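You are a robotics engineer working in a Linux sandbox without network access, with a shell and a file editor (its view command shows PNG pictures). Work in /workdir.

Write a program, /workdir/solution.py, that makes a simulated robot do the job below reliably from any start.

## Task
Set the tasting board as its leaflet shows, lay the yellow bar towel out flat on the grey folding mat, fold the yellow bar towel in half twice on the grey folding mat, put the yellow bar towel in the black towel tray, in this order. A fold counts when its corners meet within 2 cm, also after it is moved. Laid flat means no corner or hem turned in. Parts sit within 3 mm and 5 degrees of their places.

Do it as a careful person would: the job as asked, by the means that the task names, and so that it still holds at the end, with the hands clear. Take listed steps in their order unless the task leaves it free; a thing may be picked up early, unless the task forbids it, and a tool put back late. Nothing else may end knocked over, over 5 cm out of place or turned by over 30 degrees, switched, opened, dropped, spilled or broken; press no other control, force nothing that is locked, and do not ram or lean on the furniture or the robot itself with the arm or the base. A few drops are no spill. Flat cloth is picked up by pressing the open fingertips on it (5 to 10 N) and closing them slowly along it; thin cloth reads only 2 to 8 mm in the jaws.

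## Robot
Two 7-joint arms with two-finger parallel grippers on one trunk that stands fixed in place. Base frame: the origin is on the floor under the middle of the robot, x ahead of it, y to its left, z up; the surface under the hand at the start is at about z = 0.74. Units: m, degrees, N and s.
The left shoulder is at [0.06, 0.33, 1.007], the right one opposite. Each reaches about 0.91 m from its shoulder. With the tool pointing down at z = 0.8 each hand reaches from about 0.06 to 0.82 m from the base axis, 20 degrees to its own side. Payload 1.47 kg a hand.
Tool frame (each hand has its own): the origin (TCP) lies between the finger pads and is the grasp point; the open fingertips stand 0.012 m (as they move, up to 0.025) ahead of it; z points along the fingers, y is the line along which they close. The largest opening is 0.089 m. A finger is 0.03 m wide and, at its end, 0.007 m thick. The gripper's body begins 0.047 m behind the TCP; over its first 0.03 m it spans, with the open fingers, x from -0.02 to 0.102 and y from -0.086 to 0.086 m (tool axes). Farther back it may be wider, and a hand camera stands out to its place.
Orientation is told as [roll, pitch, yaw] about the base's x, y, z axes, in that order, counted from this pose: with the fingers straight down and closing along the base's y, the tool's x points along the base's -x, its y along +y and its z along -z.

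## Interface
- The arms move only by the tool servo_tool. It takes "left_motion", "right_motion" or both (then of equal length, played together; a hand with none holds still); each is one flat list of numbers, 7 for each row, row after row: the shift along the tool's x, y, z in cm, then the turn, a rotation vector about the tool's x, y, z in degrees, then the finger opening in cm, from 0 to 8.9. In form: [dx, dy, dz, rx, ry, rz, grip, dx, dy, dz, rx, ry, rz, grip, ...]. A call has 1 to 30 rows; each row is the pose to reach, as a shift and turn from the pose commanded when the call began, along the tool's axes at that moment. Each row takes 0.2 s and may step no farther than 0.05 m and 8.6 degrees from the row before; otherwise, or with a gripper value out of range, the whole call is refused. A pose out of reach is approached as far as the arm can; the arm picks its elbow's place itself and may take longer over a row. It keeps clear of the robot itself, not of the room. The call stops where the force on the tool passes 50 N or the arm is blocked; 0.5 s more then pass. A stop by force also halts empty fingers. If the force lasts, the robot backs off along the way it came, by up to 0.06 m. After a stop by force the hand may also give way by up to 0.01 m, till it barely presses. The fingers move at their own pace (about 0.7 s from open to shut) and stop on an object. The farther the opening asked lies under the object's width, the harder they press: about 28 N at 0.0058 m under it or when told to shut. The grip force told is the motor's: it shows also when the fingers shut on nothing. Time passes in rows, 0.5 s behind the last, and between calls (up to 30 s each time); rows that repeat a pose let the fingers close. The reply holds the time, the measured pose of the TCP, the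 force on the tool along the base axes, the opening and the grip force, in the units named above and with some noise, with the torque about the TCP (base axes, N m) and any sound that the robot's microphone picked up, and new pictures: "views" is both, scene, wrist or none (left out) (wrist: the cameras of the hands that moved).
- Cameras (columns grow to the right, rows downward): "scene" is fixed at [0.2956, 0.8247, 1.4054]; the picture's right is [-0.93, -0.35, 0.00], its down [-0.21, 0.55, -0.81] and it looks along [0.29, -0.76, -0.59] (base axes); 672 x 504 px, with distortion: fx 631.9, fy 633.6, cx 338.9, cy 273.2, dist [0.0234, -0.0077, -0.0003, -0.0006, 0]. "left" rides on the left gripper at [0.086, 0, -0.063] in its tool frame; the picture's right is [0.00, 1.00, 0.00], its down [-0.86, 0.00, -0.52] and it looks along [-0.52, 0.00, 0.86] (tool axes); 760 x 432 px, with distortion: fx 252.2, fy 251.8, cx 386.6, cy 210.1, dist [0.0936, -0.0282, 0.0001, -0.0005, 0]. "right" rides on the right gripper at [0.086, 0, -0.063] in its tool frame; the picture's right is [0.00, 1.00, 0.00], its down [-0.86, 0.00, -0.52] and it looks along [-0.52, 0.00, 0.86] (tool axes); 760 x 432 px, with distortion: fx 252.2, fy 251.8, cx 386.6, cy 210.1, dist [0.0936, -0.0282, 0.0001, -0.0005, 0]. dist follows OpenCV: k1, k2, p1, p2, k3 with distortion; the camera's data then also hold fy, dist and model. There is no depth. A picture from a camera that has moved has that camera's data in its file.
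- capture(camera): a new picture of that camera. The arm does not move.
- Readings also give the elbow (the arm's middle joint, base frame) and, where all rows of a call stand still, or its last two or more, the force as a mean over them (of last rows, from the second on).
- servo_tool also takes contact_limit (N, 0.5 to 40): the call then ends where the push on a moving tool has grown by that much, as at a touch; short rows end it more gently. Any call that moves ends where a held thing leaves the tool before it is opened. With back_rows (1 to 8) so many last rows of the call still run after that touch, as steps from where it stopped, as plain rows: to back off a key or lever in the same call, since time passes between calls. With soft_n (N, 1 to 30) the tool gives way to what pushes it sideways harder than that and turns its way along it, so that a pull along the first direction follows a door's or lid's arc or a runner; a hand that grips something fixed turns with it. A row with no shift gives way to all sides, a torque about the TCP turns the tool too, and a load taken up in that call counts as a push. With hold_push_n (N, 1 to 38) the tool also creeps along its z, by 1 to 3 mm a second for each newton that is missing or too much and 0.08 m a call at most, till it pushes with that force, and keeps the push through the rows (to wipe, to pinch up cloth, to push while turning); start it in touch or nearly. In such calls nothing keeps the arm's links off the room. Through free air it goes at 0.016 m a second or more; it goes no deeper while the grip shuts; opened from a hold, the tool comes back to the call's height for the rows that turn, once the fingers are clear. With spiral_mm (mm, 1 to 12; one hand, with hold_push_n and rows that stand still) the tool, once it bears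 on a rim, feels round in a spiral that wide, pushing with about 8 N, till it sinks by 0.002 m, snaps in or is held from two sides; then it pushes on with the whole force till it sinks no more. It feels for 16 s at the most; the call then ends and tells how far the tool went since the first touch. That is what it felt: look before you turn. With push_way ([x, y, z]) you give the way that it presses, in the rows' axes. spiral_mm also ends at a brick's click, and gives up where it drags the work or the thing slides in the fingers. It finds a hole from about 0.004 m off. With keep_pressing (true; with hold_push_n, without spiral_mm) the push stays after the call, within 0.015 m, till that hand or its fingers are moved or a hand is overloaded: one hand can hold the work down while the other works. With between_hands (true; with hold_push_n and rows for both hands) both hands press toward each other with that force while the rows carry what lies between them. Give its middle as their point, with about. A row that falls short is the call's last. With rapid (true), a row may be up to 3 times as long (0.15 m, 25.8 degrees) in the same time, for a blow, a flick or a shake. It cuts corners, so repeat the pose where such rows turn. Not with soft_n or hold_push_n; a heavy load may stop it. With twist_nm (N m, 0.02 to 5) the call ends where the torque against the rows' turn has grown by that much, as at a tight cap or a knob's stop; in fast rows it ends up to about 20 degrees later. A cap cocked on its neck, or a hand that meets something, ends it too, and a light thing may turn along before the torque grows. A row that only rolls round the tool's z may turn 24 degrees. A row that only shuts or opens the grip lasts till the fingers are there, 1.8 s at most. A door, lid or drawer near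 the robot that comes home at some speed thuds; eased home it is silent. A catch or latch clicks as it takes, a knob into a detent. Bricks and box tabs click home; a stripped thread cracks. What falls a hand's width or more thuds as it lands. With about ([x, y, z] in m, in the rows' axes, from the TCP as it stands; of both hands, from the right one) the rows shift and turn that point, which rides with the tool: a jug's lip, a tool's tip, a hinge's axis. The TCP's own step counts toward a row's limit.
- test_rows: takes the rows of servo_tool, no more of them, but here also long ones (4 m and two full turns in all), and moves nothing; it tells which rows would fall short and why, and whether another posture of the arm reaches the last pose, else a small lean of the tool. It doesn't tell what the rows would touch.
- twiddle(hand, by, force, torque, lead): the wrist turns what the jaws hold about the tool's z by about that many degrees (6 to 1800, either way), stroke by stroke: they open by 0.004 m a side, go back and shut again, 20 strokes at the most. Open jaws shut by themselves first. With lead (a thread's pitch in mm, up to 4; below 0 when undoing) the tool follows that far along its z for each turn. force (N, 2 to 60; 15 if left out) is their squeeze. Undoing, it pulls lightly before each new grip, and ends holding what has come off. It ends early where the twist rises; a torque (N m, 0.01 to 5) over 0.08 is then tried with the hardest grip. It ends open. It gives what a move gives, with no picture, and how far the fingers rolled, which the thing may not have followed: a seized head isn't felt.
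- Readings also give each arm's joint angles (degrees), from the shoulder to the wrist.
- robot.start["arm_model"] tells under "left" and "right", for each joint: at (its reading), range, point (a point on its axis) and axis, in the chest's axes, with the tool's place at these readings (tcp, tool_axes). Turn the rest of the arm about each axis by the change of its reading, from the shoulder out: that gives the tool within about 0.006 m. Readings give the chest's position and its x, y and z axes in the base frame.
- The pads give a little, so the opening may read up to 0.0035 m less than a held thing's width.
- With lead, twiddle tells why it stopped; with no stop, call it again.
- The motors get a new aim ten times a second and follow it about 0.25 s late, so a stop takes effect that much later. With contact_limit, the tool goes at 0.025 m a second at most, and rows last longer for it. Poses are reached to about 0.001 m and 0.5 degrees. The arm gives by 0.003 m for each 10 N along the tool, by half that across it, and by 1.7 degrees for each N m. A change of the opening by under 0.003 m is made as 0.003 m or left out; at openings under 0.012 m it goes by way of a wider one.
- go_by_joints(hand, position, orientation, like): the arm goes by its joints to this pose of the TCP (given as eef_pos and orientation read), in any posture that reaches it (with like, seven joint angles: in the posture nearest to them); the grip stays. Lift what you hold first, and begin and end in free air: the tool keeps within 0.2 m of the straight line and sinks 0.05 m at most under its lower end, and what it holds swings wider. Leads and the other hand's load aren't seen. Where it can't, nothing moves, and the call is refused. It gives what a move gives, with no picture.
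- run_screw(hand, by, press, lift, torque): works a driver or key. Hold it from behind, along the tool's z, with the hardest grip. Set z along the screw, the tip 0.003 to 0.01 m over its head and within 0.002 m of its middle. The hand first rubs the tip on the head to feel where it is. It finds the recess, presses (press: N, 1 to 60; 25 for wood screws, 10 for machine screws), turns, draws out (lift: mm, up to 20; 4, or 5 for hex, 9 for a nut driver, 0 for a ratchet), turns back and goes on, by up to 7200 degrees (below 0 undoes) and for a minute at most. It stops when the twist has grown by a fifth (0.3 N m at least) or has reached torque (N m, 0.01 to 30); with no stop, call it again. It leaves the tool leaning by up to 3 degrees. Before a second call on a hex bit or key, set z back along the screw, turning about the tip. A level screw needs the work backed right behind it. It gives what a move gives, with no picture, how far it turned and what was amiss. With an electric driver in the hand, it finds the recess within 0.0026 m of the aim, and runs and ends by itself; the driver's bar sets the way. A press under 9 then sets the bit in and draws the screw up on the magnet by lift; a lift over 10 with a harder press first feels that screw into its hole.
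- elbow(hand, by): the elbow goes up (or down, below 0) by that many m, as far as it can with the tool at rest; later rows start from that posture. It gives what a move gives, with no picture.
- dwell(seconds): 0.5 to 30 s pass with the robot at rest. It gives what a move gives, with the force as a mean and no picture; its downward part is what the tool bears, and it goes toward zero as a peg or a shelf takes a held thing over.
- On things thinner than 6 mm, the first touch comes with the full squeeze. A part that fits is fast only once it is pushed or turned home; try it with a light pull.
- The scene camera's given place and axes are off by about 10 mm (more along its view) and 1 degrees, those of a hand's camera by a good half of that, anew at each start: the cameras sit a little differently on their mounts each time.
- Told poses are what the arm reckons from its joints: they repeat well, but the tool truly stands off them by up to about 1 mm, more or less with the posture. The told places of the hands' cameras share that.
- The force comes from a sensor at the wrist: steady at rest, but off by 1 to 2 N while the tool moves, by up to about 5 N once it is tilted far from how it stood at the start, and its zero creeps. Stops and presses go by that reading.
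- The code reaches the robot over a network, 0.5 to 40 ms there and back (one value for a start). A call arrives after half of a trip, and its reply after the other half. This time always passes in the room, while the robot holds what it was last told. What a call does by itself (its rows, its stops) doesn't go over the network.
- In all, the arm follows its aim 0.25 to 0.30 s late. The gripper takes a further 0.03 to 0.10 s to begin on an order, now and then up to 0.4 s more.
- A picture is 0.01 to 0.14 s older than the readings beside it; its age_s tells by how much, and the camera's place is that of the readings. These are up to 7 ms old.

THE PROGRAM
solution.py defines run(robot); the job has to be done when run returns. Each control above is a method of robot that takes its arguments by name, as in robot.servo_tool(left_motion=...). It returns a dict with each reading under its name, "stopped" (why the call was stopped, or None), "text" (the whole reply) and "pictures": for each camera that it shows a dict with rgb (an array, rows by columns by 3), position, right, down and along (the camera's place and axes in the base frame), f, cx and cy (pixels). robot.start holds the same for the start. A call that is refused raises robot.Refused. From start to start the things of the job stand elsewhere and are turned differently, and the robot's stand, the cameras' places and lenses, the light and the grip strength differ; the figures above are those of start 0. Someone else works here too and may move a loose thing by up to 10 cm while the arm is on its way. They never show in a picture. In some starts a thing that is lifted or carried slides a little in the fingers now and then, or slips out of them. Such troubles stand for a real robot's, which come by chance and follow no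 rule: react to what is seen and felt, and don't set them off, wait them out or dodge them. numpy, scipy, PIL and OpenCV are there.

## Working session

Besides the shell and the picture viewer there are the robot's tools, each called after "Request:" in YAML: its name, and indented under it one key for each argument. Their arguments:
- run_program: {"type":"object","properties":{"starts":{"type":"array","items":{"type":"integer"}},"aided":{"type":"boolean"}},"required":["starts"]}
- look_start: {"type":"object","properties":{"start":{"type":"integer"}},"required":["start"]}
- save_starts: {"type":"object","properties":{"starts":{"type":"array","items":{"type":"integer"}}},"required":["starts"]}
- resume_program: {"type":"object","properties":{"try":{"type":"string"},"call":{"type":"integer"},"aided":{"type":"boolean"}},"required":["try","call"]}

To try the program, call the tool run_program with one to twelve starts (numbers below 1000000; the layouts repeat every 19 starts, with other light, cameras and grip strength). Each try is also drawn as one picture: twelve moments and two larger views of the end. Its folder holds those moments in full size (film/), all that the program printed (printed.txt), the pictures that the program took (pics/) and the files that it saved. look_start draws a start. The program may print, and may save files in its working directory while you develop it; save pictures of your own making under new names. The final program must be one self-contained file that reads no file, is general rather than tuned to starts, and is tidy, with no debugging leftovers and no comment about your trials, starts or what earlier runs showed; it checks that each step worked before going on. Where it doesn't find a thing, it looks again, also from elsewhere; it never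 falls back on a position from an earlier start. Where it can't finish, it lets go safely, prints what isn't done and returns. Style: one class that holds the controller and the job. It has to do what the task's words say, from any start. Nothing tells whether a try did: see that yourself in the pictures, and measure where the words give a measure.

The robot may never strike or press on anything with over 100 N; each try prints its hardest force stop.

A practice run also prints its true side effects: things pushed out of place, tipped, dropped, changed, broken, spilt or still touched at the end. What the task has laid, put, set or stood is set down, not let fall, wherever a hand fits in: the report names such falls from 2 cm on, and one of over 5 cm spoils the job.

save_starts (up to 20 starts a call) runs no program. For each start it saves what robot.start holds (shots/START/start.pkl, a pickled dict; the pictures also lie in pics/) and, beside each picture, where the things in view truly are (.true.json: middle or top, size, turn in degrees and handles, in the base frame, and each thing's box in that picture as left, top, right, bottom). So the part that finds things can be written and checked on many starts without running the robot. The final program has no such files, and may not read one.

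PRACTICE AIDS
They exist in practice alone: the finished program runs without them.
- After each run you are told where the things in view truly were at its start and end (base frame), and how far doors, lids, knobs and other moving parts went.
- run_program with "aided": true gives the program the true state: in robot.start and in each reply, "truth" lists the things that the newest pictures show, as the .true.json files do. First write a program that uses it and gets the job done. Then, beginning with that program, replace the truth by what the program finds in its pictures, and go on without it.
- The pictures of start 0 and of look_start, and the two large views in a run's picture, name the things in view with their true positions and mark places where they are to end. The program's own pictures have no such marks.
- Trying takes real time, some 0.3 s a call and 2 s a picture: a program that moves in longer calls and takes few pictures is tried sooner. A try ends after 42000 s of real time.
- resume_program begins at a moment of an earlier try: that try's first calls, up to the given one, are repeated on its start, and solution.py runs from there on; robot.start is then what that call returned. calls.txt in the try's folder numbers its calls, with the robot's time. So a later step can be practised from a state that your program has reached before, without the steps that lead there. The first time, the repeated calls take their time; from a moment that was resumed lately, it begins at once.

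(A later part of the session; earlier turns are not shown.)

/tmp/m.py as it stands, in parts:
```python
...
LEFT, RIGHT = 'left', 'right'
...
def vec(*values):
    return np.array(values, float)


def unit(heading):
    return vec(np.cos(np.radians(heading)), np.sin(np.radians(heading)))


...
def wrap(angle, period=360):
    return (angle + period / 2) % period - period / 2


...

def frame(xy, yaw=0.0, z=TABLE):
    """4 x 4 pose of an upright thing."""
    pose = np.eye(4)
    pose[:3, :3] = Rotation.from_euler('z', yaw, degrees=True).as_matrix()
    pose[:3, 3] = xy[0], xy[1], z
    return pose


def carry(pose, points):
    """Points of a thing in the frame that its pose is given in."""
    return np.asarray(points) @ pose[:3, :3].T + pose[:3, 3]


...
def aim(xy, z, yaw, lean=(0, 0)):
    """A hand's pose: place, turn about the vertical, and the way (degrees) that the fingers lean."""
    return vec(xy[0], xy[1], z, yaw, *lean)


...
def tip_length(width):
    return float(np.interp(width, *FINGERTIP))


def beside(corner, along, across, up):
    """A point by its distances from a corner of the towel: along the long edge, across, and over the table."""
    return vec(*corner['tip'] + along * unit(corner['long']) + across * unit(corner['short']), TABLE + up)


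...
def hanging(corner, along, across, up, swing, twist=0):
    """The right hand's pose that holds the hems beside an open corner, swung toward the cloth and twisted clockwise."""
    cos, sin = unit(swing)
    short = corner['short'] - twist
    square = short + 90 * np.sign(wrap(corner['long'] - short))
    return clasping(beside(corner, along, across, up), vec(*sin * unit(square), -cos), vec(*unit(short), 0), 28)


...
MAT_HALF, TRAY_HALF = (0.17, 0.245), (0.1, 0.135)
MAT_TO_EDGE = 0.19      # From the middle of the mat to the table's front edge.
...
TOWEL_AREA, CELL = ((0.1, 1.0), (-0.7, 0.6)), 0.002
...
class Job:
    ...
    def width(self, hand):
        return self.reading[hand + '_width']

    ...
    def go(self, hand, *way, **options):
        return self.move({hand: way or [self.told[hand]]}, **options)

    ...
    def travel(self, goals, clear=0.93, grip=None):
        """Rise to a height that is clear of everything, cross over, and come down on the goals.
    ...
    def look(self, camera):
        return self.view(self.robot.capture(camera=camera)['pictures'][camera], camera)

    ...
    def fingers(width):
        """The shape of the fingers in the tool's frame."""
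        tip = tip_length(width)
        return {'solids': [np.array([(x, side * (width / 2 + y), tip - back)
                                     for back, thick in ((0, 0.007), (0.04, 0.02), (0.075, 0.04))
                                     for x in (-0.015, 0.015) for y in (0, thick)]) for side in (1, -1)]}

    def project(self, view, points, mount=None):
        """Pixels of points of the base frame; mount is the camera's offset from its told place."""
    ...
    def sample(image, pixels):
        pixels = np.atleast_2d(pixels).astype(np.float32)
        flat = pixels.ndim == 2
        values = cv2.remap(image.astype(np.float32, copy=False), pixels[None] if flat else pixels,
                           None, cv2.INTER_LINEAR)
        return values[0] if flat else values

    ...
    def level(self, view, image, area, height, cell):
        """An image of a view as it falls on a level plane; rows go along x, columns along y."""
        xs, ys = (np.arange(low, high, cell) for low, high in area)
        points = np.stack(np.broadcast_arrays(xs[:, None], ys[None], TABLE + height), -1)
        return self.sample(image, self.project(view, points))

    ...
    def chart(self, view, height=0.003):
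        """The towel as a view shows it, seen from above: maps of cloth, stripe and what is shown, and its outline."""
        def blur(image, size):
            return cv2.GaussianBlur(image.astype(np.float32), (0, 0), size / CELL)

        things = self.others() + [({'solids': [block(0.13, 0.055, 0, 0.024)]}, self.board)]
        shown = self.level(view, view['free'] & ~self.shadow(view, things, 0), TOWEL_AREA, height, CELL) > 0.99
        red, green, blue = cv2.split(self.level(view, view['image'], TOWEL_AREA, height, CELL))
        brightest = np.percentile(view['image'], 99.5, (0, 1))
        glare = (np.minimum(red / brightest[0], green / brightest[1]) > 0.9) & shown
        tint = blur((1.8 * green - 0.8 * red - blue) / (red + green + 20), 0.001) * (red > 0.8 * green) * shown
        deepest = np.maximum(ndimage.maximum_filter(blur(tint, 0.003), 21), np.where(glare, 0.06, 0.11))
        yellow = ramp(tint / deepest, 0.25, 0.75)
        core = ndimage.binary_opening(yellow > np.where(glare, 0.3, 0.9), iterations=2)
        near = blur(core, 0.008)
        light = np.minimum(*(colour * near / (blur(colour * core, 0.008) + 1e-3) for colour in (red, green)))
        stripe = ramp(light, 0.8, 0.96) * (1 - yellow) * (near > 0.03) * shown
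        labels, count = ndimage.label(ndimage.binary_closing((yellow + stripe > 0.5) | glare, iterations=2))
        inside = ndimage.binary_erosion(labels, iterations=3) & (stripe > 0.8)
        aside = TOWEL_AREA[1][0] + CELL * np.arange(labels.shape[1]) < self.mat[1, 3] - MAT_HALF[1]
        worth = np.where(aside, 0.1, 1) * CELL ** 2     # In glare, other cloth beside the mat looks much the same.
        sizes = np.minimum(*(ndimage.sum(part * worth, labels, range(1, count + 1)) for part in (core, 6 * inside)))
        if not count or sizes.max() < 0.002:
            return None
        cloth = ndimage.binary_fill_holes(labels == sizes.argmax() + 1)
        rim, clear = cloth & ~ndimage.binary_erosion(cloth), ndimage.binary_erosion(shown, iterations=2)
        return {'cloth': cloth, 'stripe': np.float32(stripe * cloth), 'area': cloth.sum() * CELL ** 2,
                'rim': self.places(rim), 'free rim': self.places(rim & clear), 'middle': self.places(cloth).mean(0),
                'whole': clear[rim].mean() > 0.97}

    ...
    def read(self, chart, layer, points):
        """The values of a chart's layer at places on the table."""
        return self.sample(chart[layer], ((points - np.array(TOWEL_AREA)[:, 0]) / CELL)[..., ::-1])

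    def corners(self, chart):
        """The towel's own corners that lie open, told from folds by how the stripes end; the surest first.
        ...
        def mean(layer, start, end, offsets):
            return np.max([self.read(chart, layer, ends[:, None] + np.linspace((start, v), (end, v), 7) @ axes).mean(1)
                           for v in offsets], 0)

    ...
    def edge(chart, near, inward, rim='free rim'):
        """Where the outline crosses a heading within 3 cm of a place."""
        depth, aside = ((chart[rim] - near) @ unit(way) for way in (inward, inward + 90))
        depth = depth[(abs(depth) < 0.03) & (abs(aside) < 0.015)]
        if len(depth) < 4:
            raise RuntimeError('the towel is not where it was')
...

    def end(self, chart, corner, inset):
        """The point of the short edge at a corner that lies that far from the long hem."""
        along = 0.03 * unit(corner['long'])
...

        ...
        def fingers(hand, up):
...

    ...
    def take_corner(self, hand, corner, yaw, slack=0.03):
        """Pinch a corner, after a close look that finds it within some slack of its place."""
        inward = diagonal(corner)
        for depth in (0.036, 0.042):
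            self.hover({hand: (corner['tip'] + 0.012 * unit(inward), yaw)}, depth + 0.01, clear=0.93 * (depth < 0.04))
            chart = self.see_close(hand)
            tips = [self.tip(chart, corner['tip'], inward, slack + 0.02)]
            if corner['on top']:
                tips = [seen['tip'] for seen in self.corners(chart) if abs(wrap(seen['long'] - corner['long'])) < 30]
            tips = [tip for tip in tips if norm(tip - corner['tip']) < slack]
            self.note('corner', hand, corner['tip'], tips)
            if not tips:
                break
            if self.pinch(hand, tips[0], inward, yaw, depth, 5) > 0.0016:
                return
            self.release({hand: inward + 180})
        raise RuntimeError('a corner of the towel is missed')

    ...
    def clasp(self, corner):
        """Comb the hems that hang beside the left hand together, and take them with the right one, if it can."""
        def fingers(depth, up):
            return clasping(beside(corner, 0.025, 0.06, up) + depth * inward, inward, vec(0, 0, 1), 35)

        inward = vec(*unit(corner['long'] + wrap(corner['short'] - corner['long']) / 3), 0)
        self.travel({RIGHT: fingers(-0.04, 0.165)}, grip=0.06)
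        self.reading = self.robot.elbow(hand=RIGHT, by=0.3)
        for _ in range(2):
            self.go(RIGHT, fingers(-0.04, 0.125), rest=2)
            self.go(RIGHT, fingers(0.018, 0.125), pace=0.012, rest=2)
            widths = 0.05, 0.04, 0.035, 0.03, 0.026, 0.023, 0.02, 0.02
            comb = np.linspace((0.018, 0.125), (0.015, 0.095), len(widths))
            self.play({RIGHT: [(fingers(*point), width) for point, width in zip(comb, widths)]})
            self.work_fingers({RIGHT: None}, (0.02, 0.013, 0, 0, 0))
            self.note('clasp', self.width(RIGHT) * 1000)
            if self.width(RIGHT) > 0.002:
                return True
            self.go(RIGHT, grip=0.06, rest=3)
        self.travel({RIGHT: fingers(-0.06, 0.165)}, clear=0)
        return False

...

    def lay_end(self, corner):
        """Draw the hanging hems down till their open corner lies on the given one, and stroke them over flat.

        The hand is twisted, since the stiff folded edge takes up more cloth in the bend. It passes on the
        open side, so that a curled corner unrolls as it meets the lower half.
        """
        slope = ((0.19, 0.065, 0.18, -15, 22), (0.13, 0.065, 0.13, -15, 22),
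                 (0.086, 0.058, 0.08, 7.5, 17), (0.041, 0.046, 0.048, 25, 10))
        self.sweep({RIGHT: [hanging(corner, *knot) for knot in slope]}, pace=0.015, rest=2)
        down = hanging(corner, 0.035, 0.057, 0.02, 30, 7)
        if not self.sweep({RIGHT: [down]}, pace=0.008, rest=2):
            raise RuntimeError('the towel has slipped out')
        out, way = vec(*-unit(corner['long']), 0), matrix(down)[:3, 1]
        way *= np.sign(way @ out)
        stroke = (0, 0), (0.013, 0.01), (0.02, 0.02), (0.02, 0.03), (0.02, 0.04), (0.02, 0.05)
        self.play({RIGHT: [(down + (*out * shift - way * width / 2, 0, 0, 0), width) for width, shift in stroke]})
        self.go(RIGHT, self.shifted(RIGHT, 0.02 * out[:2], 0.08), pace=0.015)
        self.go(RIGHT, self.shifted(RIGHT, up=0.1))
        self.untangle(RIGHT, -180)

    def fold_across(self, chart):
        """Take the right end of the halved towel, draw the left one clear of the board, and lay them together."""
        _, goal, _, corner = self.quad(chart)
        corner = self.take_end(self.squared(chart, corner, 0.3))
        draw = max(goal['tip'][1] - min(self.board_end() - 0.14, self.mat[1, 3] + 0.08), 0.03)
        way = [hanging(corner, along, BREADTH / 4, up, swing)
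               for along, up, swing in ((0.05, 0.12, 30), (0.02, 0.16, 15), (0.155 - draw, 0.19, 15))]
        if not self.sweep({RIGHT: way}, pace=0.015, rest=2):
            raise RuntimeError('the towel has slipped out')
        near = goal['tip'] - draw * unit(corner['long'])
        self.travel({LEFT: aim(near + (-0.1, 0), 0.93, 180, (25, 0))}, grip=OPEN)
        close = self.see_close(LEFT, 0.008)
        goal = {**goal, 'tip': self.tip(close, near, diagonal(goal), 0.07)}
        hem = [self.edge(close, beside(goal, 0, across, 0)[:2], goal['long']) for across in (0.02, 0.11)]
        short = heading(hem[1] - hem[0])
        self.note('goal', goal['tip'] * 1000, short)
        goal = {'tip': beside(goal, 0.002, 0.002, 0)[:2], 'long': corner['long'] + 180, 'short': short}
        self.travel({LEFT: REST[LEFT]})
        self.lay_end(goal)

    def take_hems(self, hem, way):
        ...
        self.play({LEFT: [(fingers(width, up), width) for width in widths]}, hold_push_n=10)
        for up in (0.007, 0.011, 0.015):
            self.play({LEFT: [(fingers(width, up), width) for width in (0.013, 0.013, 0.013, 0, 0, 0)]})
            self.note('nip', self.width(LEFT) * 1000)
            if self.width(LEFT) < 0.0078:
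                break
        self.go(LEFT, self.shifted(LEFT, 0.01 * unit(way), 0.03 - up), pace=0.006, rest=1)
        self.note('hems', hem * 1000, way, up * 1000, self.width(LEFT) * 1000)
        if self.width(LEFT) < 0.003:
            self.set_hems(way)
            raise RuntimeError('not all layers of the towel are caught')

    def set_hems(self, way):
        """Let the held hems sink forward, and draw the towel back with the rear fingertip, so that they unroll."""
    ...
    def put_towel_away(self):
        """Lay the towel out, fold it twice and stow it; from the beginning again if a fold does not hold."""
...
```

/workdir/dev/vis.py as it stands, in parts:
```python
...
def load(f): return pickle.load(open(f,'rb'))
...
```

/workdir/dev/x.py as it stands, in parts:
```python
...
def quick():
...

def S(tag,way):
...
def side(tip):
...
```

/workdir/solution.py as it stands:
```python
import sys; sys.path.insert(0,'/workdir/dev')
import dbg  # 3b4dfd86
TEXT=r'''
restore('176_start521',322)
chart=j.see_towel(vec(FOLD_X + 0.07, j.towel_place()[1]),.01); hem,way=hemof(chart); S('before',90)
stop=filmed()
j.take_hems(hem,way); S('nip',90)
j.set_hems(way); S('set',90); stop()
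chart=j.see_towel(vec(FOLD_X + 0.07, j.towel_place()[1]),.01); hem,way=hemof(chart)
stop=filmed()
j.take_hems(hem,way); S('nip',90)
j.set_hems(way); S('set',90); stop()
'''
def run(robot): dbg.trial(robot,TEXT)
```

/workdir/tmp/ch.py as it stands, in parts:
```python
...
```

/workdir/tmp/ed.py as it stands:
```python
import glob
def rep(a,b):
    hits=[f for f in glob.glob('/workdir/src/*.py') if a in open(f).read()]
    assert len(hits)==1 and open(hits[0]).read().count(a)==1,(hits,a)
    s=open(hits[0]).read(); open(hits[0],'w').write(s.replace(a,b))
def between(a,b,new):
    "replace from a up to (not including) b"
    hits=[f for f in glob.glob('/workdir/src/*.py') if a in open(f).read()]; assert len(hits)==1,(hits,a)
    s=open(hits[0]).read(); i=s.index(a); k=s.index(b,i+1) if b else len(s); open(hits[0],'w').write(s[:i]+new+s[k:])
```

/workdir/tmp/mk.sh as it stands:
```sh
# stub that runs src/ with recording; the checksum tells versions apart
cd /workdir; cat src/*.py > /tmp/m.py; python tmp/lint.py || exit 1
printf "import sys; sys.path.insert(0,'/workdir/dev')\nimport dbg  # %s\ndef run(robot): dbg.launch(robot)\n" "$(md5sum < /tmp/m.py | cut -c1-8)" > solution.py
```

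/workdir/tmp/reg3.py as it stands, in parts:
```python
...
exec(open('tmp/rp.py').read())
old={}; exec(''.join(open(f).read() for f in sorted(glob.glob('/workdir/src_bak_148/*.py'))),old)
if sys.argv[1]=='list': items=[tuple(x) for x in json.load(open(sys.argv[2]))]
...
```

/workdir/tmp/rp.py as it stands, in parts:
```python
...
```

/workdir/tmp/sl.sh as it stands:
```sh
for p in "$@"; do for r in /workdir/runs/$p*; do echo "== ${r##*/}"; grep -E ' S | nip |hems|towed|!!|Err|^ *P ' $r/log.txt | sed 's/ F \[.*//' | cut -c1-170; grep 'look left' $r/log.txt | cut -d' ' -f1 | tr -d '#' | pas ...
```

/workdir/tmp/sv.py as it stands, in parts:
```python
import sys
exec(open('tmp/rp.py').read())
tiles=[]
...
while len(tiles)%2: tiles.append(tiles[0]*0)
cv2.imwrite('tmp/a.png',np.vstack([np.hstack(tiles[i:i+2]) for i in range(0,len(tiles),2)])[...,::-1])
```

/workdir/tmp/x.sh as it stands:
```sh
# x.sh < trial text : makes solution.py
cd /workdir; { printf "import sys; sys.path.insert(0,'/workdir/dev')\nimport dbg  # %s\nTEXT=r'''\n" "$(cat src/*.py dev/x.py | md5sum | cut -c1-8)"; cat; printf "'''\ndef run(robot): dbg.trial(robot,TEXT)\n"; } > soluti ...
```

```bash
cd /workdir && python - <<'E'
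import pickle,glob,numpy as np
for i in range(327,344):
    n,kw,o=pickle.load(open(glob.glob('runs/176_start521/rec/%04d*'%i)[0],'rb'))
    if n=='servo_tool': print(i,len(kw.get('left_motion',[]))//7,o['time_s'],o['left_eef_pos'],o['left_orientation'],o['left_width'],o['left_grasp_force'],o['left_force'],o['stopped'])
E
ls runs/176_start521/film | head -20; grep -n "^33[0-9]" runs/176_start521/calls.txt | cut -c1-100
```

```text
327 17 604.8 [0.4209, -0.1096, 0.8455] [3.6, -0.1, -176.4] 0.0548 0.1 [-0.9, -0.6, -0.3] None
329 5 606.5 [0.4242, -0.1174, 0.7895] [3.4, -0.2, -175.9] 0.0548 0.2 [-0.4, -0.9, -0.3] None
330 12 608.7 [0.4243, -0.1174, 0.764] [3.5, -0.2, -175.8] 0.0548 0.2 [-0.7, -0.9, 0.4] stopped in row 9 (left hand): the force on the tool changed by as much as was asked; the commanded pose now lies on the row's line, as far along as the tool got
331 13 612.4 [0.4274, -0.1333, 0.7673] [12.8, 0.3, -175.8] 0.0144 3.8 [-0.7, 3.7, 9.0] None
332 6 614.7 [0.4236, -0.1367, 0.7675] [19.6, -0.1, -175.9] 0.012 27.1 [-0.4, -0.9, 1.1] None
333 6 616.4 [0.425, -0.1352, 0.7778] [19.7, 0.3, -176.0] 0.0124 26.2 [-0.5, -0.8, -1.0] None
334 6 618.2 [0.4254, -0.1354, 0.7809] [19.5, -0.1, -176.2] 0.0116 27.6 [-0.5, -0.8, -0.5] None
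335 8 620.3 [0.4249, -0.1256, 0.7958] [19.5, -0.1, -176.1] 0.0116 27.8 [-0.5, -1.0, -0.9] None
336 30 626.9 [0.677, 0.0325, 0.8031] [15.5, 1.7, 147.6] 0.0032 4.2 [-0.8, -0.8, -0.7] None
337 30 633.4 [0.675, 0.3364, 0.7832] [16.2, -0.1, 178.8] 0.0032 4.6 [-0.6, -1.0, -0.6] None
338 5 635.0 [0.6752, 0.3314, 0.7844] [5.1, 0.0, 178.8] 0.0032 4.1 [-0.6, -1.0, -0.5] None
339 7 636.9 [0.6751, 0.3475, 0.7898] [-20.1, 0.2, 178.9] 0.05 0.0 [-0.7, -0.8, -0.3] None
340 5 638.4 [0.6758, 0.3472, 0.7782] [-20.0, 0.2, 178.9] 0.05 0.1 [-0.5, -0.8, 0.6] stopped in row 5 (left hand): the force on the tool changed by as much as was asked; the commanded pose now lies on the row's line, as far along as the tool got
341 7 640.4 [0.6742, 0.3331, 0.7741] [-19.9, -0.2, 178.8] 0.0504 0.0 [-0.8, -0.4, 1.8] None
342 8 642.5 [0.6738, 0.3333, 0.8538] [-19.9, -0.2, 178.8] 0.05 0.1 [-0.6, -0.7, -0.1] None
343 12 645.5 [0.5716, 0.2725, 1.0996] [0.0, 25.2, 179.9] 0.0888 0.1 [-0.3, -0.7, -0.2] None
00_0s.png
01_47s.png
02_95s.png
03_139s.png
04_200s.png
05_291s.png
06_460s.png
07_637s.png
08_786s.png
09_920s.png
10_1134s.png
11_1307s.png
330:330 608.7 s servo_tool
331:331 612.4 s servo_tool
332:332 614.7 s servo_tool
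333:333 616.4 s servo_tool
334:334 618.2 s servo_tool
335:335 620.3 s servo_tool
336:336 626.9 s servo_tool
337:337 633.4 s servo_tool
338:338 635.0 s servo_tool
339:339 636.9 s servo_tool
```

```bash
cd /workdir && cat > tmp/nips.py <<'E'
import pickle,glob,numpy as np,sys,re
for d in sorted(sum((glob.glob('runs/%s*'%p) for p in sys.argv[1:]),[])):
    L=open(d+'/log.txt').read().split('\n')
    for k,l in enumerate(L):
        if ' nip ' in l and ' look ' in L[k-1]:
            i0=int(L[k-1].split()[0][1:]); out=[]
            for i in range(i0+3,i0+12):
                f=glob.glob(d+'/rec/%04d*'%i)
                if not f: break
                n,kw,o=pickle.load(open(f[0],'rb'))
                if n=='servo_tool':
                    if o['left_width']>.03: break
                    out.append('%.1f/%.0f'%(o['left_width']*1000,o['left_grasp_force']))
            print(d[5:],int(d.split('start')[1])%19,*out)
E
python tmp/nips.py 154 165 173 174 176
```

```text
154_start468 12 12.5/2 4.7/28 4.7/28 4.7/28 4.7/28 4.7/28
154_start474 18 12.7/2 7.5/15 7.5/14 7.5/14
154_start475 0 11.9/2 6.1/15 6.1/16 5.1/28 5.1/28 5.1/28 5.1/28
154_start476 1 10.4/2 4.8/26 4.8/26 4.8/26 4.8/26 4.8/26 4.8/26
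154_start477 2 12.8/3 6.3/13 6.3/12 6.1/12 6.1/12 6.1/12
154_start478 3 10.8/3 6.0/18 6.0/17 6.0/16 6.0/16 6.0/16
154_start479 4 10.8/0 4.8/22 4.8/21 4.8/22 4.8/22 4.8/22 4.8/22
154_start480 5 13.2/4 6.9/15 6.4/15 6.4/14 6.4/14 6.4/14
154_start481 6 12.7/2 6.7/19 6.7/19 6.5/18 6.5/18 6.5/18 6.5/18
154_start486 11 13.2/0 7.6/14 7.6/13 7.6/13
154_start489 14 10.8/5 7.5/26 7.2/25 7.2/25
154_start490 15 12.0/2 4.8/28 4.8/28 4.8/28 4.8/28 4.8/28
165_start491 16 10.8/3 8.5/16 8.5/11 8.5/12 8.5/12 7.6/11 7.6/10 7.1/10
165_start492 17 13.5/5 8.4/18 8.4/14 8.4/14 8.4/15 7.6/12 7.6/12 7.6/12
165_start493 18 11.7/3 8.1/17 8.1/10 7.5/9 7.5/9 7.3/8 7.3/8 7.3/8
165_start494 0 12.4/3 7.7/25 7.7/25 6.8/23 6.8/23 6.8/23 6.8/22
165_start495 1 12.4/2 7.9/20 7.9/16 7.6/16 7.6/17 7.2/15 6.8/15 6.8/14
165_start497 3 12.9/2 8.0/24 8.0/16 8.0/13 8.0/12 7.3/10 7.3/12 7.3/10
165_start498 4 12.7/3 7.5/20 7.5/20 7.3/19 6.7/18 6.7/18 6.7/18
165_start499 5 11.6/1 8.8/20 8.2/27 8.8/10 8.8/10 8.2/9 8.2/8 8.2/8
165_start500 6 11.5/3 7.9/22 7.6/16 7.6/15 7.2/13 6.8/13 6.8/13 6.8/13
165_start501 7 13.5/2 6.9/8 6.9/9 6.3/8 6.3/8 6.3/7
165_start502 8 11.5/2 7.9/23 7.9/15 7.9/11 7.9/11 7.6/9 7.2/9 7.2/9
173_start496 2 14.0/4 8.4/17 7.6/19 7.6/19 7.2/18 7.2/17 6.8/17
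174_start460 4 11.5/1 5.9/13 5.2/25 4.8/25 4.8/25 4.8/25 4.8/25
176_start478 3 11.2/4 7.2/15 7.2/15 6.8/14 6.8/13 6.8/13
176_start480 5 13.6/4 8.0/28 8.0/15 7.6/24 7.6/24 7.1/23 7.1/23 6.9/22
176_start492 17 14.0/5 8.1/18 7.6/24 7.6/24 7.3/23 6.7/22 6.7/22
176_start501 7 14.5/5 7.6/15 7.6/16 7.3/14 7.3/14 6.9/13
176_start513 0 14.7/4 8.1/12 7.2/17 7.2/17 6.9/15 6.9/15 6.9/15 6.3/15
176_start514 1 12.9/2 8.0/16 8.0/12 8.0/14 8.0/14 7.7/12 7.3/12 7.3/11
176_start516 3 11.5/2 8.0/25 8.0/16 7.5/20 7.5/20 7.3/19 7.3/19 6.7/18
176_start517 4 14.0/2 8.2/20 7.4/16 7.4/16 7.0/14 7.0/14 7.0/14 6.6/14
176_start518 5 11.3/4 5.2/28 4.9/28 4.9/28 4.9/28 4.9/28
176_start519 6 12.0/4 8.4/23 8.4/15 7.6/19 7.6/20 7.2/18 7.2/18 7.2/17 7.2/17
176_start520 7 12.1/3 7.9/22 7.9/20 8.5/13 8.5/13 7.6/12 7.6/12 7.6/11
176_start521 8 14.4/4 12.0/27 12.4/26 11.6/28 11.6/28 3.2/4 3.2/5 3.2/4
```

```bash
cd /workdir && sed -n 15,30p src/10_things.py; sed -n 95,125p src/10_things.py; grep -n "def level" -A12 src/30_see.py; python - <<'E'
import glob,json
seen=set()
for f in sorted(glob.glob('/workdir/shots/*/pics/*scene*.true.json'))[:3]:
    t=json.load(open(f)); t=t if isinstance(t,list) else t.get('things',t)
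    print([x['name'] for x in t])
E
```

```text
# How far the fingertips stand ahead of the tool's origin, by opening.
FINGERTIP = (0, 0.02, 0.03, 0.04, 0.05, 0.07, OPEN), (0.0245, 0.0255, 0.0254, 0.0246, 0.0233, 0.019, 0.0125)
FINGER_COLOUR = 1.03, 1, 0.965
# Hue, its spread, and the least saturation.
HUES = {'orange': (14, 8, 0.38), 'green': (133, 33, 0.2), 'purple': (277, 24, 0.25), 'wood': (38, 16, 0.2)}
PARTS_AREA = (0.12, 0.84), (-0.30, 0.64)
MAT_HALF, TRAY_HALF = (0.17, 0.245), (0.1, 0.135)
MAT_TO_EDGE = 0.19      # From the middle of the mat to the table's front edge.

MAT = {
    'solids': [], 'lines': [rectangle(*MAT_HALF, 0)], 'step': 0.01, 'turns': range(-45, 46, 3),
    'area': ((0.1, 0.8), (-0.65, 0.35)), 'cell': 0.005,
    'clues': [clue('blue', -1, border(0.162, 0.237, 0)), clue('blue', 1, border(0.178, 0.253, 0))]}
TRAY = {
    'solids': [], 'lines': [rectangle(*TRAY_HALF, 0.025)], 'step': 0.01, 'turns': range(-90, 90, 4),
PARTS = {**{f'{colour} sign': (SIGN, colour, (x, SIGN_ROW)) for colour, x in COLUMNS.items()},
         **{f'{colour} cup': (CUP, colour, (x, CUP_ROW)) for colour, x in COLUMNS.items()},
         'shaker': (SHAKER, 'white', SHAKER_SEAT)}

# The towel's stripes run along its long side.
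LENGTH, BREADTH, PITCH = 0.41, 0.27, 0.0394
FOLD_X = 0.36           # How far ahead the first fold comes to lie, so that both hands can work at its ends.
TRAIL = 0.09            # The folded towel follows the hand like a trailer of this length.
NIP = 0.045             # How far inside its hems the folded towel is pinned, so that all layers can buckle.
TOWEL_AREA, CELL = ((0.1, 1.0), (-0.7, 0.6)), 0.002
# What lies around a corner of the towel: a map, its mean that counts as wrong and as right, and the lines
# whose greatest mean counts: from, to, and how far across the stripes, all from the end of the outermost stripe.
CORNER = [('stripe', 0.4, 0.9, 0.004, 0.03, [0]),
          ('stripe', 0.2, 0.7, 0.03, 0.06, [-0.003, 0.003]),
          ('stripe', 0.3, 0.8, 0.007, 0.045, [PITCH - 0.002, PITCH + 0.002]),
          ('stripe', -0.8, 0.6, 0.01, 0.03, 2 * PITCH + vec(-0.005, 0, 0.005)),
          ('stripe', 0.5, 0.1, 0, 0.05, PITCH / 2 + vec(-0.004, 0.004)),
          ('stripe', 0.6, 0.15, 0.002, 0.04, [-0.011]),
          ('stripe', 0.6, 0.1, -0.009, -0.003, [0]),
          ('stripe', 0.6, 0.2, -0.02, -0.008, [PITCH]),
          ('stripe', 0.8, 0.45, 0.005, 0.05, np.arange(-0.052, -0.025, 0.004)),
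          ('cloth', 0.4, 0.8, 0.004, 0.05, [-0.009]),
          ('cloth', -0.5, 0.8, 0.055, 0.085, [0]),
          ('cloth', 0.6, 0.9, 0.01, 0.07, [0.06])]


159:    def level(self, view, image, area, height, cell):
160-        """An image of a view as it falls on a level plane; rows go along x, columns along y."""
161-        xs, ys = (np.arange(low, high, cell) for low, high in area)
162-        points = np.stack(np.broadcast_arrays(xs[:, None], ys[None], TABLE + height), -1)
163-        return self.sample(image, self.project(view, points))
164-
165-    def candidates(self, views, shape, colour, count):
166-        """The likeliest poses of a thing on the table, by the clues that all views share."""
167-        area, cell = shape['area'], shape['cell']
168-        layers = []
169-        for kind, _, points in shape['clues']:
170-            seen, shown = (sum(self.level(view, image(view), area, points[0, 2], cell) for view in views)
171-                           for image in (lambda v: v[colour if kind == 'own' else kind] * v['free'],
['tasting board', 'orange tasting cup', 'orange name sign', 'green tasting cup', 'green name sign', 'purple tasting cup', 'purple name sign', 'cocoa shaker', 'yellow bar towel', 'grey folding mat', 'black towel tray inside', 'black towel tray']
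['tasting board', 'orange tasting cup', 'orange name sign', 'green tasting cup', 'green name sign', 'purple tasting cup', 'purple name sign', 'cocoa shaker', 'yellow bar towel', 'grey folding mat', 'black towel tray inside', 'black towel tray', 'valve rod']
['tasting board', 'orange tasting cup', 'orange name sign', 'green tasting cup', 'green name sign', 'purple tasting cup', 'purple name sign', 'cocoa shaker', 'yellow bar towel', 'grey folding mat', 'black towel tray inside', 'black towel tray']
```

```bash
cd /workdir && cat > tmp/edge.py <<'E'
import sys,re
exec(open('tmp/rp.py').read())
tiles=[]
for d in sorted(glob.glob('runs/165*')+glob.glob('runs/154*'))[::2]:
    L=open(d+'/log.txt').read().split('\n'); ix=[int(a.split()[0][1:]) for a,b in zip(L,L[1:]) if ' look left' in a and 'in tray' in b]
    if not ix: continue
    j,(v,)=load(d[5:],[ix[0]]); x,y=j.mat[:2,3]
    im=j.level(v,v['rgb'],((x-.3,x+.6),(y,y+.8)),0,.002)[::-1,::-1].astype(np.uint8).copy()
    im[::4,int((.8-.63)/.002)]=(255,0,0); im[int(.79/.002),::4]=(255,0,0); im[int(.2/.002),::4]=(255,0,0)
    cv2.putText(im,d[5:]+' L%d'%(int(d[-3:])%19),(5,14),0,.45,(0,0,255),1); tiles.append(im[:449,:399])
while len(tiles)%4: tiles.append(tiles[0]*0)
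cv2.imwrite('tmp/a.png',np.vstack([np.hstack(tiles[i:i+4]) for i in range(0,len(tiles),4)])[...,::-1])
E
python tmp/edge.py
```

```text
(no output)
```

View /workdir/tmp/a.png

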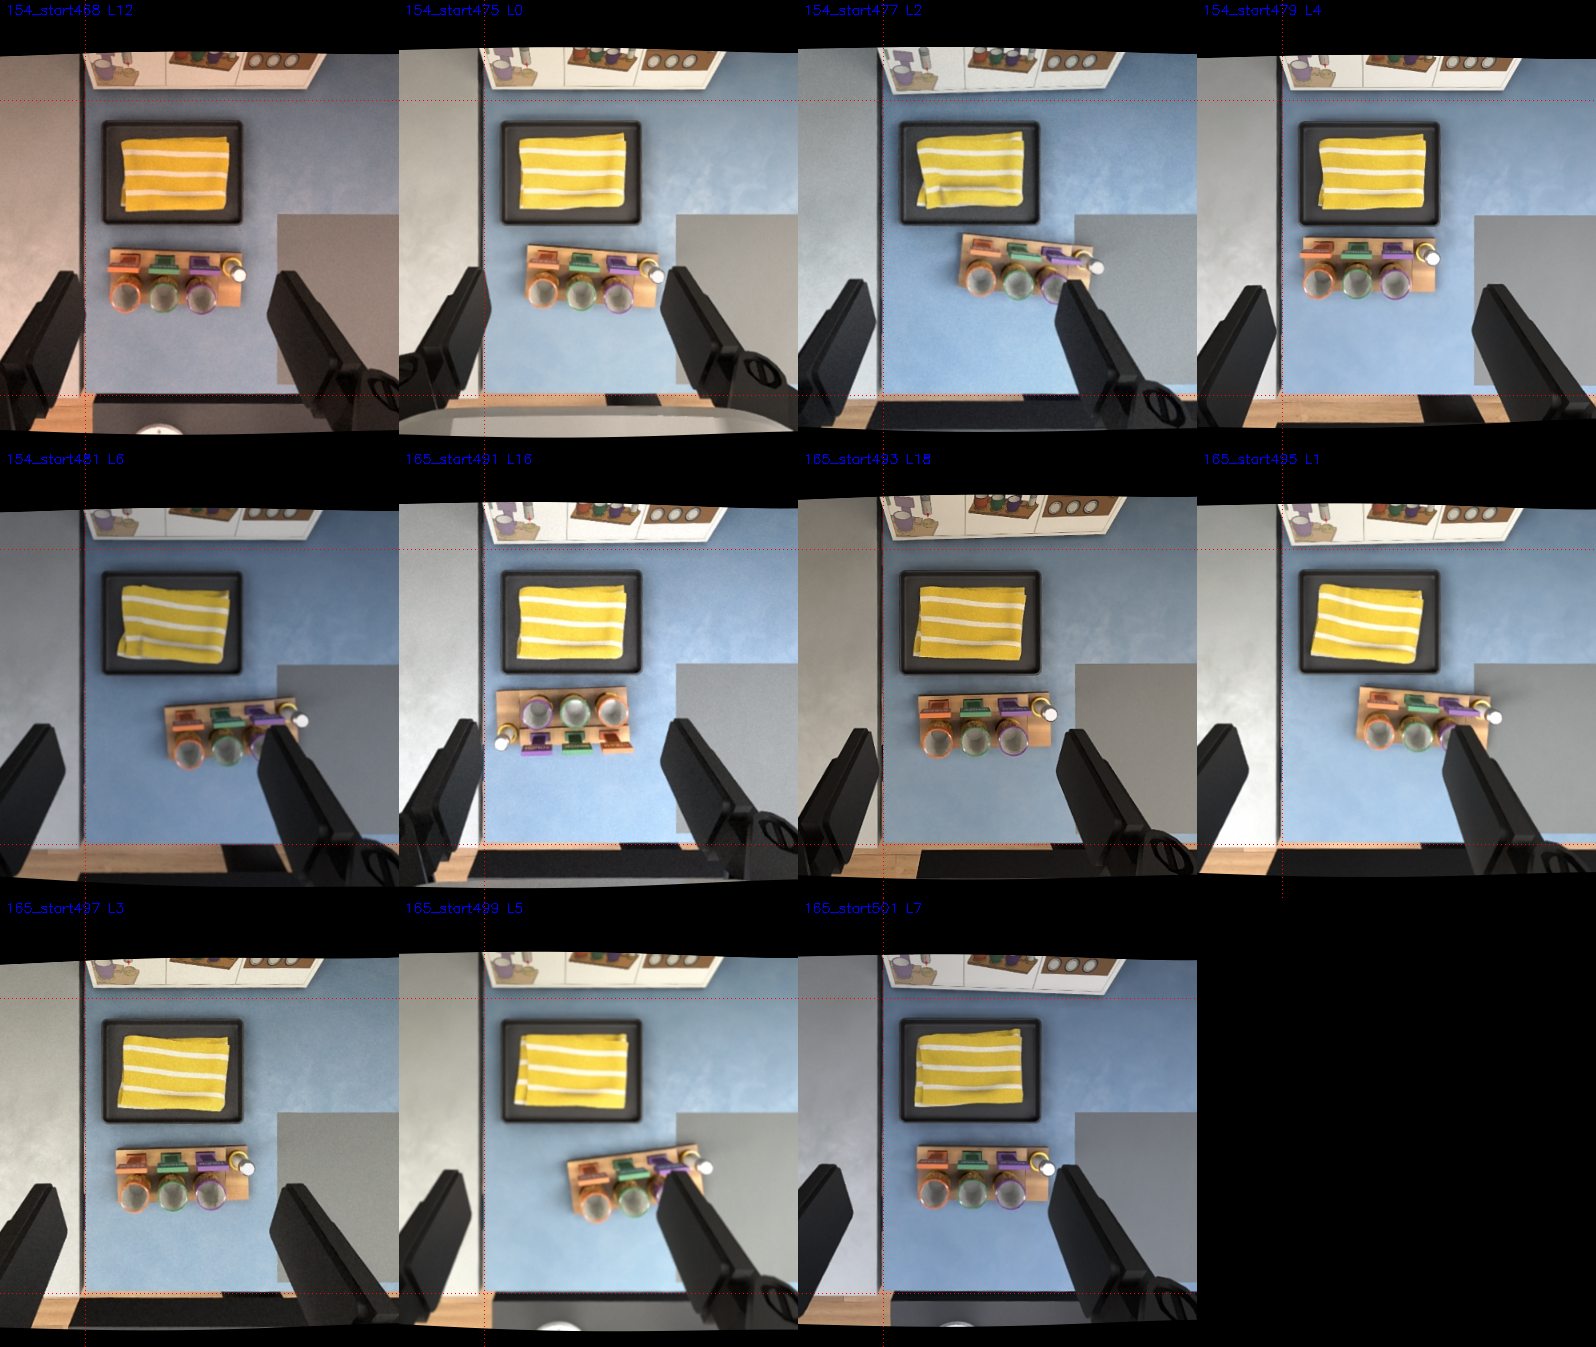

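```bash
cd /workdir/tmp && python - <<'E'
from ed import *
rep("""MAT_TO_EDGE = 0.19      # From the middle of the mat to the table's front edge.
""","""MAT_TO_EDGE = 0.19      # From the middle of the mat to the table's front edge,
MAT_TO_END = 0.63       # and to its left end.
""")
rep("""        red, green, blue = cv2.split(self.level(view, view['image'], TOWEL_AREA, height, CELL))
        brightest = np.percentile(view['image'], 99.5, (0, 1))
        glare = (np.minimum(red / brightest[0], green / brightest[1]) > 0.9) & shown
        tint = blur((1.8 * green - 0.8 * red - blue) / (red + green + 20), 0.001) * (red > 0.8 * green) * shown
""","""        x, y = (np.arange(*span, CELL) - middle for span, middle in zip(TOWEL_AREA, self.mat[:2, 3]))
        on_table = np.outer(x > -MAT_TO_EDGE, y < MAT_TO_END)
        red, green, blue = cv2.split(self.level(view, view['image'], TOWEL_AREA, height, CELL))
        brightest = np.percentile(view['image'], 99.5, (0, 1))
        glare = (np.minimum(red / brightest[0], green / brightest[1]) > 0.9) & shown & on_table
        tint = blur(yellowness(red, green, blue), 0.001) * (red > 0.8 * green) * shown
""")
rep("""        aside = TOWEL_AREA[1][0] + CELL * np.arange(labels.shape[1]) < self.mat[1, 3] - MAT_HALF[1]
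        worth = np.where(aside, 0.1, 1) * CELL ** 2     # In glare, other cloth beside the mat looks much the same.
""","""        worth = on_table * np.where(y < -MAT_HALF[1], 0.1, 1) * CELL ** 2   # In glare, other cloth looks much the same.
""")
rep("""def frame(xy, yaw""","""def yellowness(red, green, blue):
    return (1.8 * green - 0.8 * red - blue) / (red + green + 20)


def frame(xy, yaw""")
rep("""        if self.width(LEFT) < 0.003:
            self.set_hems(way)
            raise RuntimeError('not all layers of the towel are caught')
""","""        if not 0.003 < self.width(LEFT) < 0.0095:
            self.set_hems(way)
            raise RuntimeError('the layers of the towel are not caught cleanly')
""")
rep("""            self.go(RIGHT, fingers(0.018, 0.125), pace=0.012, rest=2)
""","""            self.go(RIGHT, fingers(depth + 0.003, 0.125), pace=0.012, rest=2)
""")
rep("""np.linspace((0.018, 0.125), (0.015, 0.095), len(widths))""","""np.linspace((depth + 0.003, 0.125), (depth, 0.095), len(widths))""")
rep("""        for _ in range(2):
            self.go(RIGHT, fingers(-0.04""","""        for depth in (0.019, 0.029):
            self.go(RIGHT, fingers(-0.04""")
rep("""    def lay_end(self, corner):
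""",'''    def overhang(self):
        """How far the hanging hems reach into the right hand's fingers, as the left hand sees it from the side."""
        def hem(*places):
            points = [[(sin * depth - cos * aside, 0, tip_length(0) - cos * depth - sin * aside) for depth in depths]
                      for aside in np.linspace(*places, 8)]
            tint = yellowness(*cv2.split(self.sample(view['image'], self.project(view, carry(tool, points))))).max(0)
            return depths[np.argmin(tint > 0.6 * tint[0])]

        self.travel({LEFT: aim(self.told[RIGHT][:2] + (-0.02, 0.21), 0.93, 180, (20, -62))})
        view, tool = self.look(LEFT), self.tool(RIGHT)
        (cos, sin), depths = unit(SLANT), np.arange(-0.012, 0.04, 0.0005)
        hems = hem(0.036, 0.052), hem(-0.03, -0.014)
        self.note('overhang', vec(*hems) * 1000)
        return np.mean(hems) if min(hems) > -0.008 else OVERHANG

    def lay_end(self, corner):
''')
rep("""vec(*unit(short), 0), 28)""","""vec(*unit(short), 0), SLANT)""")
rep("""TRAIL = 0.09 ""","""SLANT = 28              # How the right hand slants on the hems that it carries for the second fold,
OVERHANG = 0.018        # and how far they reach into its fingers as a rule.
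TRAIL = 0.09 """)
rep("""        goal = {'tip': beside(goal, 0.002, 0.002, 0)[:2], 'long': corner['long'] + 180, 'short': short}
""","""        back = 0.002 + 0.8 * (self.overhang() - OVERHANG)
        goal = {'tip': beside(goal, back, 0.002, 0)[:2], 'long': corner['long'] + 180, 'short': short}
""")
rep("""                tips = [seen['tip'] for seen in self.corners(chart) if abs(wrap(seen['long'] - corner['long'])) < 30]
""","""                tips = [seen['tip'] for seen in (*self.corners(chart), corner)
                        if abs(wrap(seen['long'] - corner['long'])) < 30]
""")
E
cd /workdir; sh tmp/mk.sh; python tmp/ch.py .012 176_start517:580,582,584; python - <<'E'
exec(open('tmp/rp.py').read())
for i in (40,42):
    j,(v,)=load('177_start518',[i]); j.travel=lambda *a,**k:True; j.look=lambda h:v; print(j.overhang())
E
sed -i 's/src_bak_148/src_bak_176/' tmp/reg3.py
```

```text
176_start517 580 True [144. 214.] [0.724 0.25 ]
176_start517 582 False [266.824 680.285] [0.294 0.303]
overhang [ 2.  13.5]
0.007750000000000017
overhang [ 1.5 13. ]
0.007250000000000017
```

```bash
cd /workdir/tmp && python - <<'E'
from ed import *
rep("""        glare = (np.minimum(red / brightest[0], green / brightest[1]) > 0.9) & shown & on_table
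""","""        glare = np.minimum(red / brightest[0], green / brightest[1]) > np.maximum(blue / brightest[2] - 0.03, 0.9)
        glare &= shown & on_table
""")
E
cd /workdir; python tmp/ch.py .012 176_start517:580,582,584; time python tmp/reg3.py 3 176 165 154 148
```

```text
176_start517 580 True [144. 214.] [0.724 0.25 ]
188 0Traceback (most recent call last):
  File "/workdir/tmp/reg3.py", line 29, in <module>
    ims=[m for _,m in sorted(ims,key=lambda t:-t[0])][:24]; ims+=[ims[0]*0]*(-len(ims)%6)
                                                                  ~~~^^^
IndexError: list index out of range

real	0m54.253s
user	0m52.012s
sys	0m2.955s
```

View /workdir/tmp/a.png

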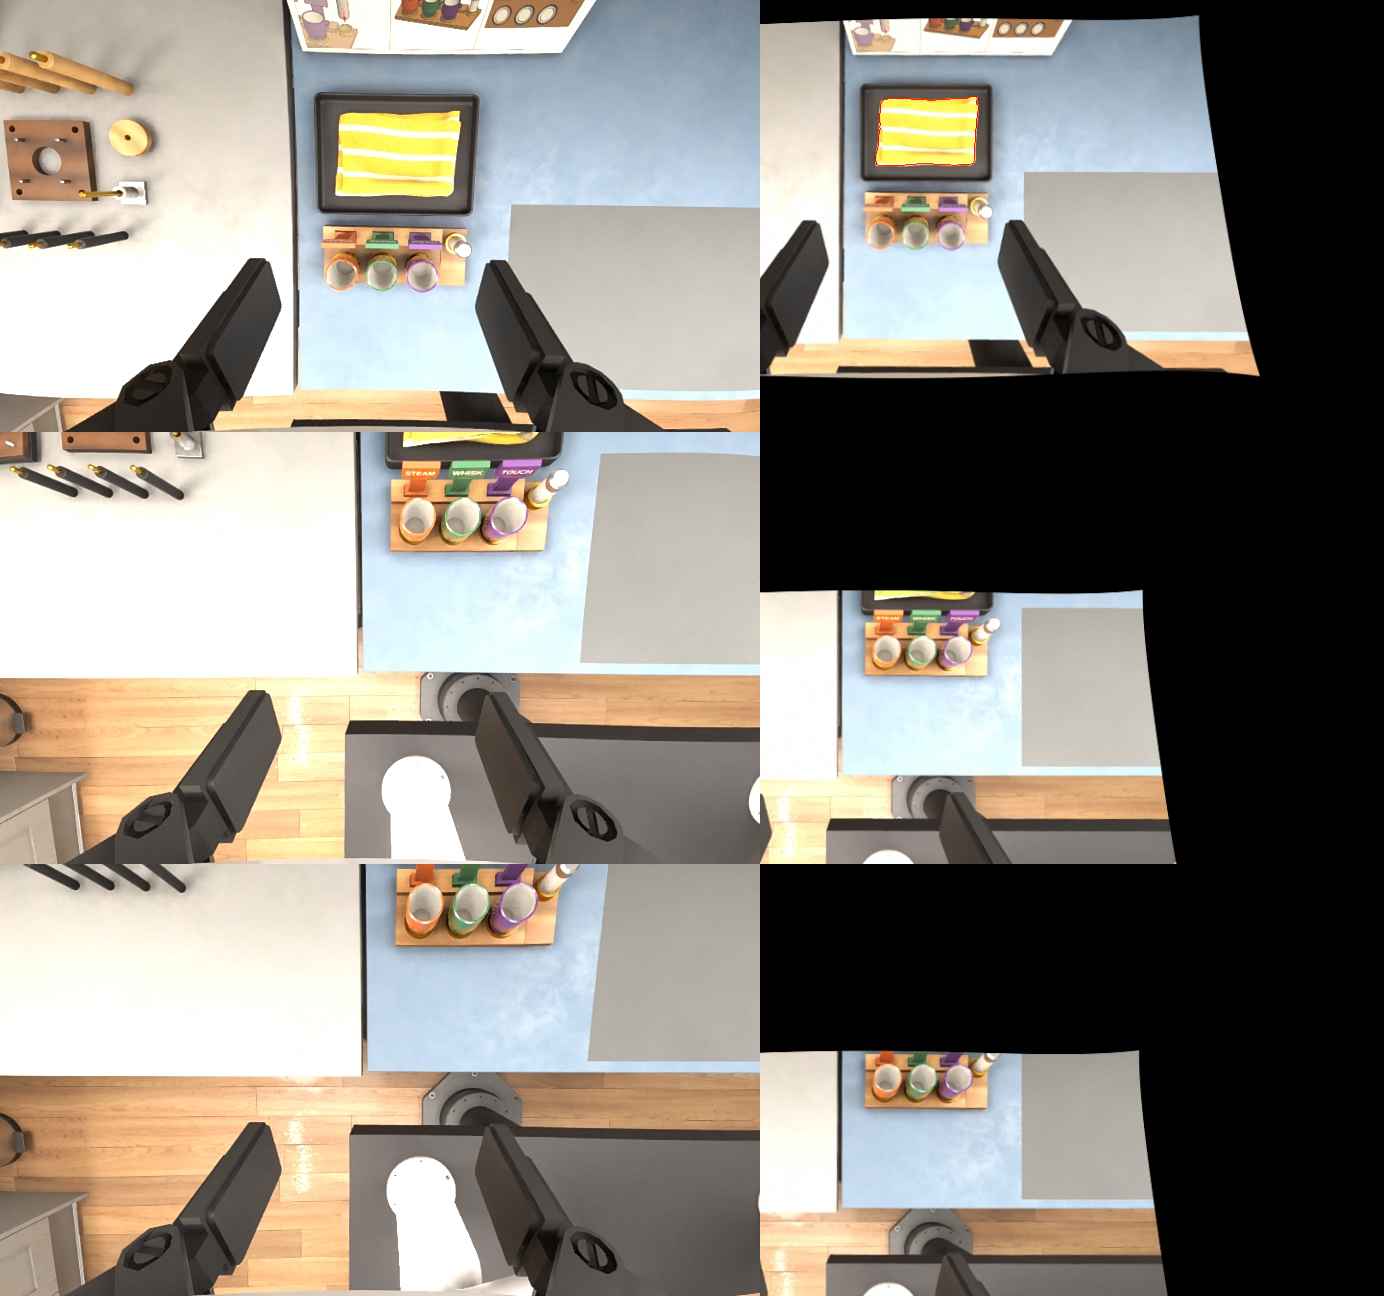

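```bash
cd /workdir && sed -i "s#cv2.imwrite('tmp/a.png'#cv2.imwrite('tmp/reg.png'#" tmp/reg3.py && (nohup nice python tmp/reg3.py 30 176 165 154 148 14[0-7] > tmp/reg.txt 2>&1 &) ; sh tmp/x.sh <<'E'
quick()
j.put_towel_away(); S('end',90)
E
python -c "print([(s,s%19) for s in (518,480,499,461,500,481,521,478,489,490,513,514)])"
```

```text
[(518, 5), (480, 5), (499, 5), (461, 5), (500, 6), (481, 6), (521, 8), (478, 3), (489, 14), (490, 15), (513, 0), (514, 1)]
```

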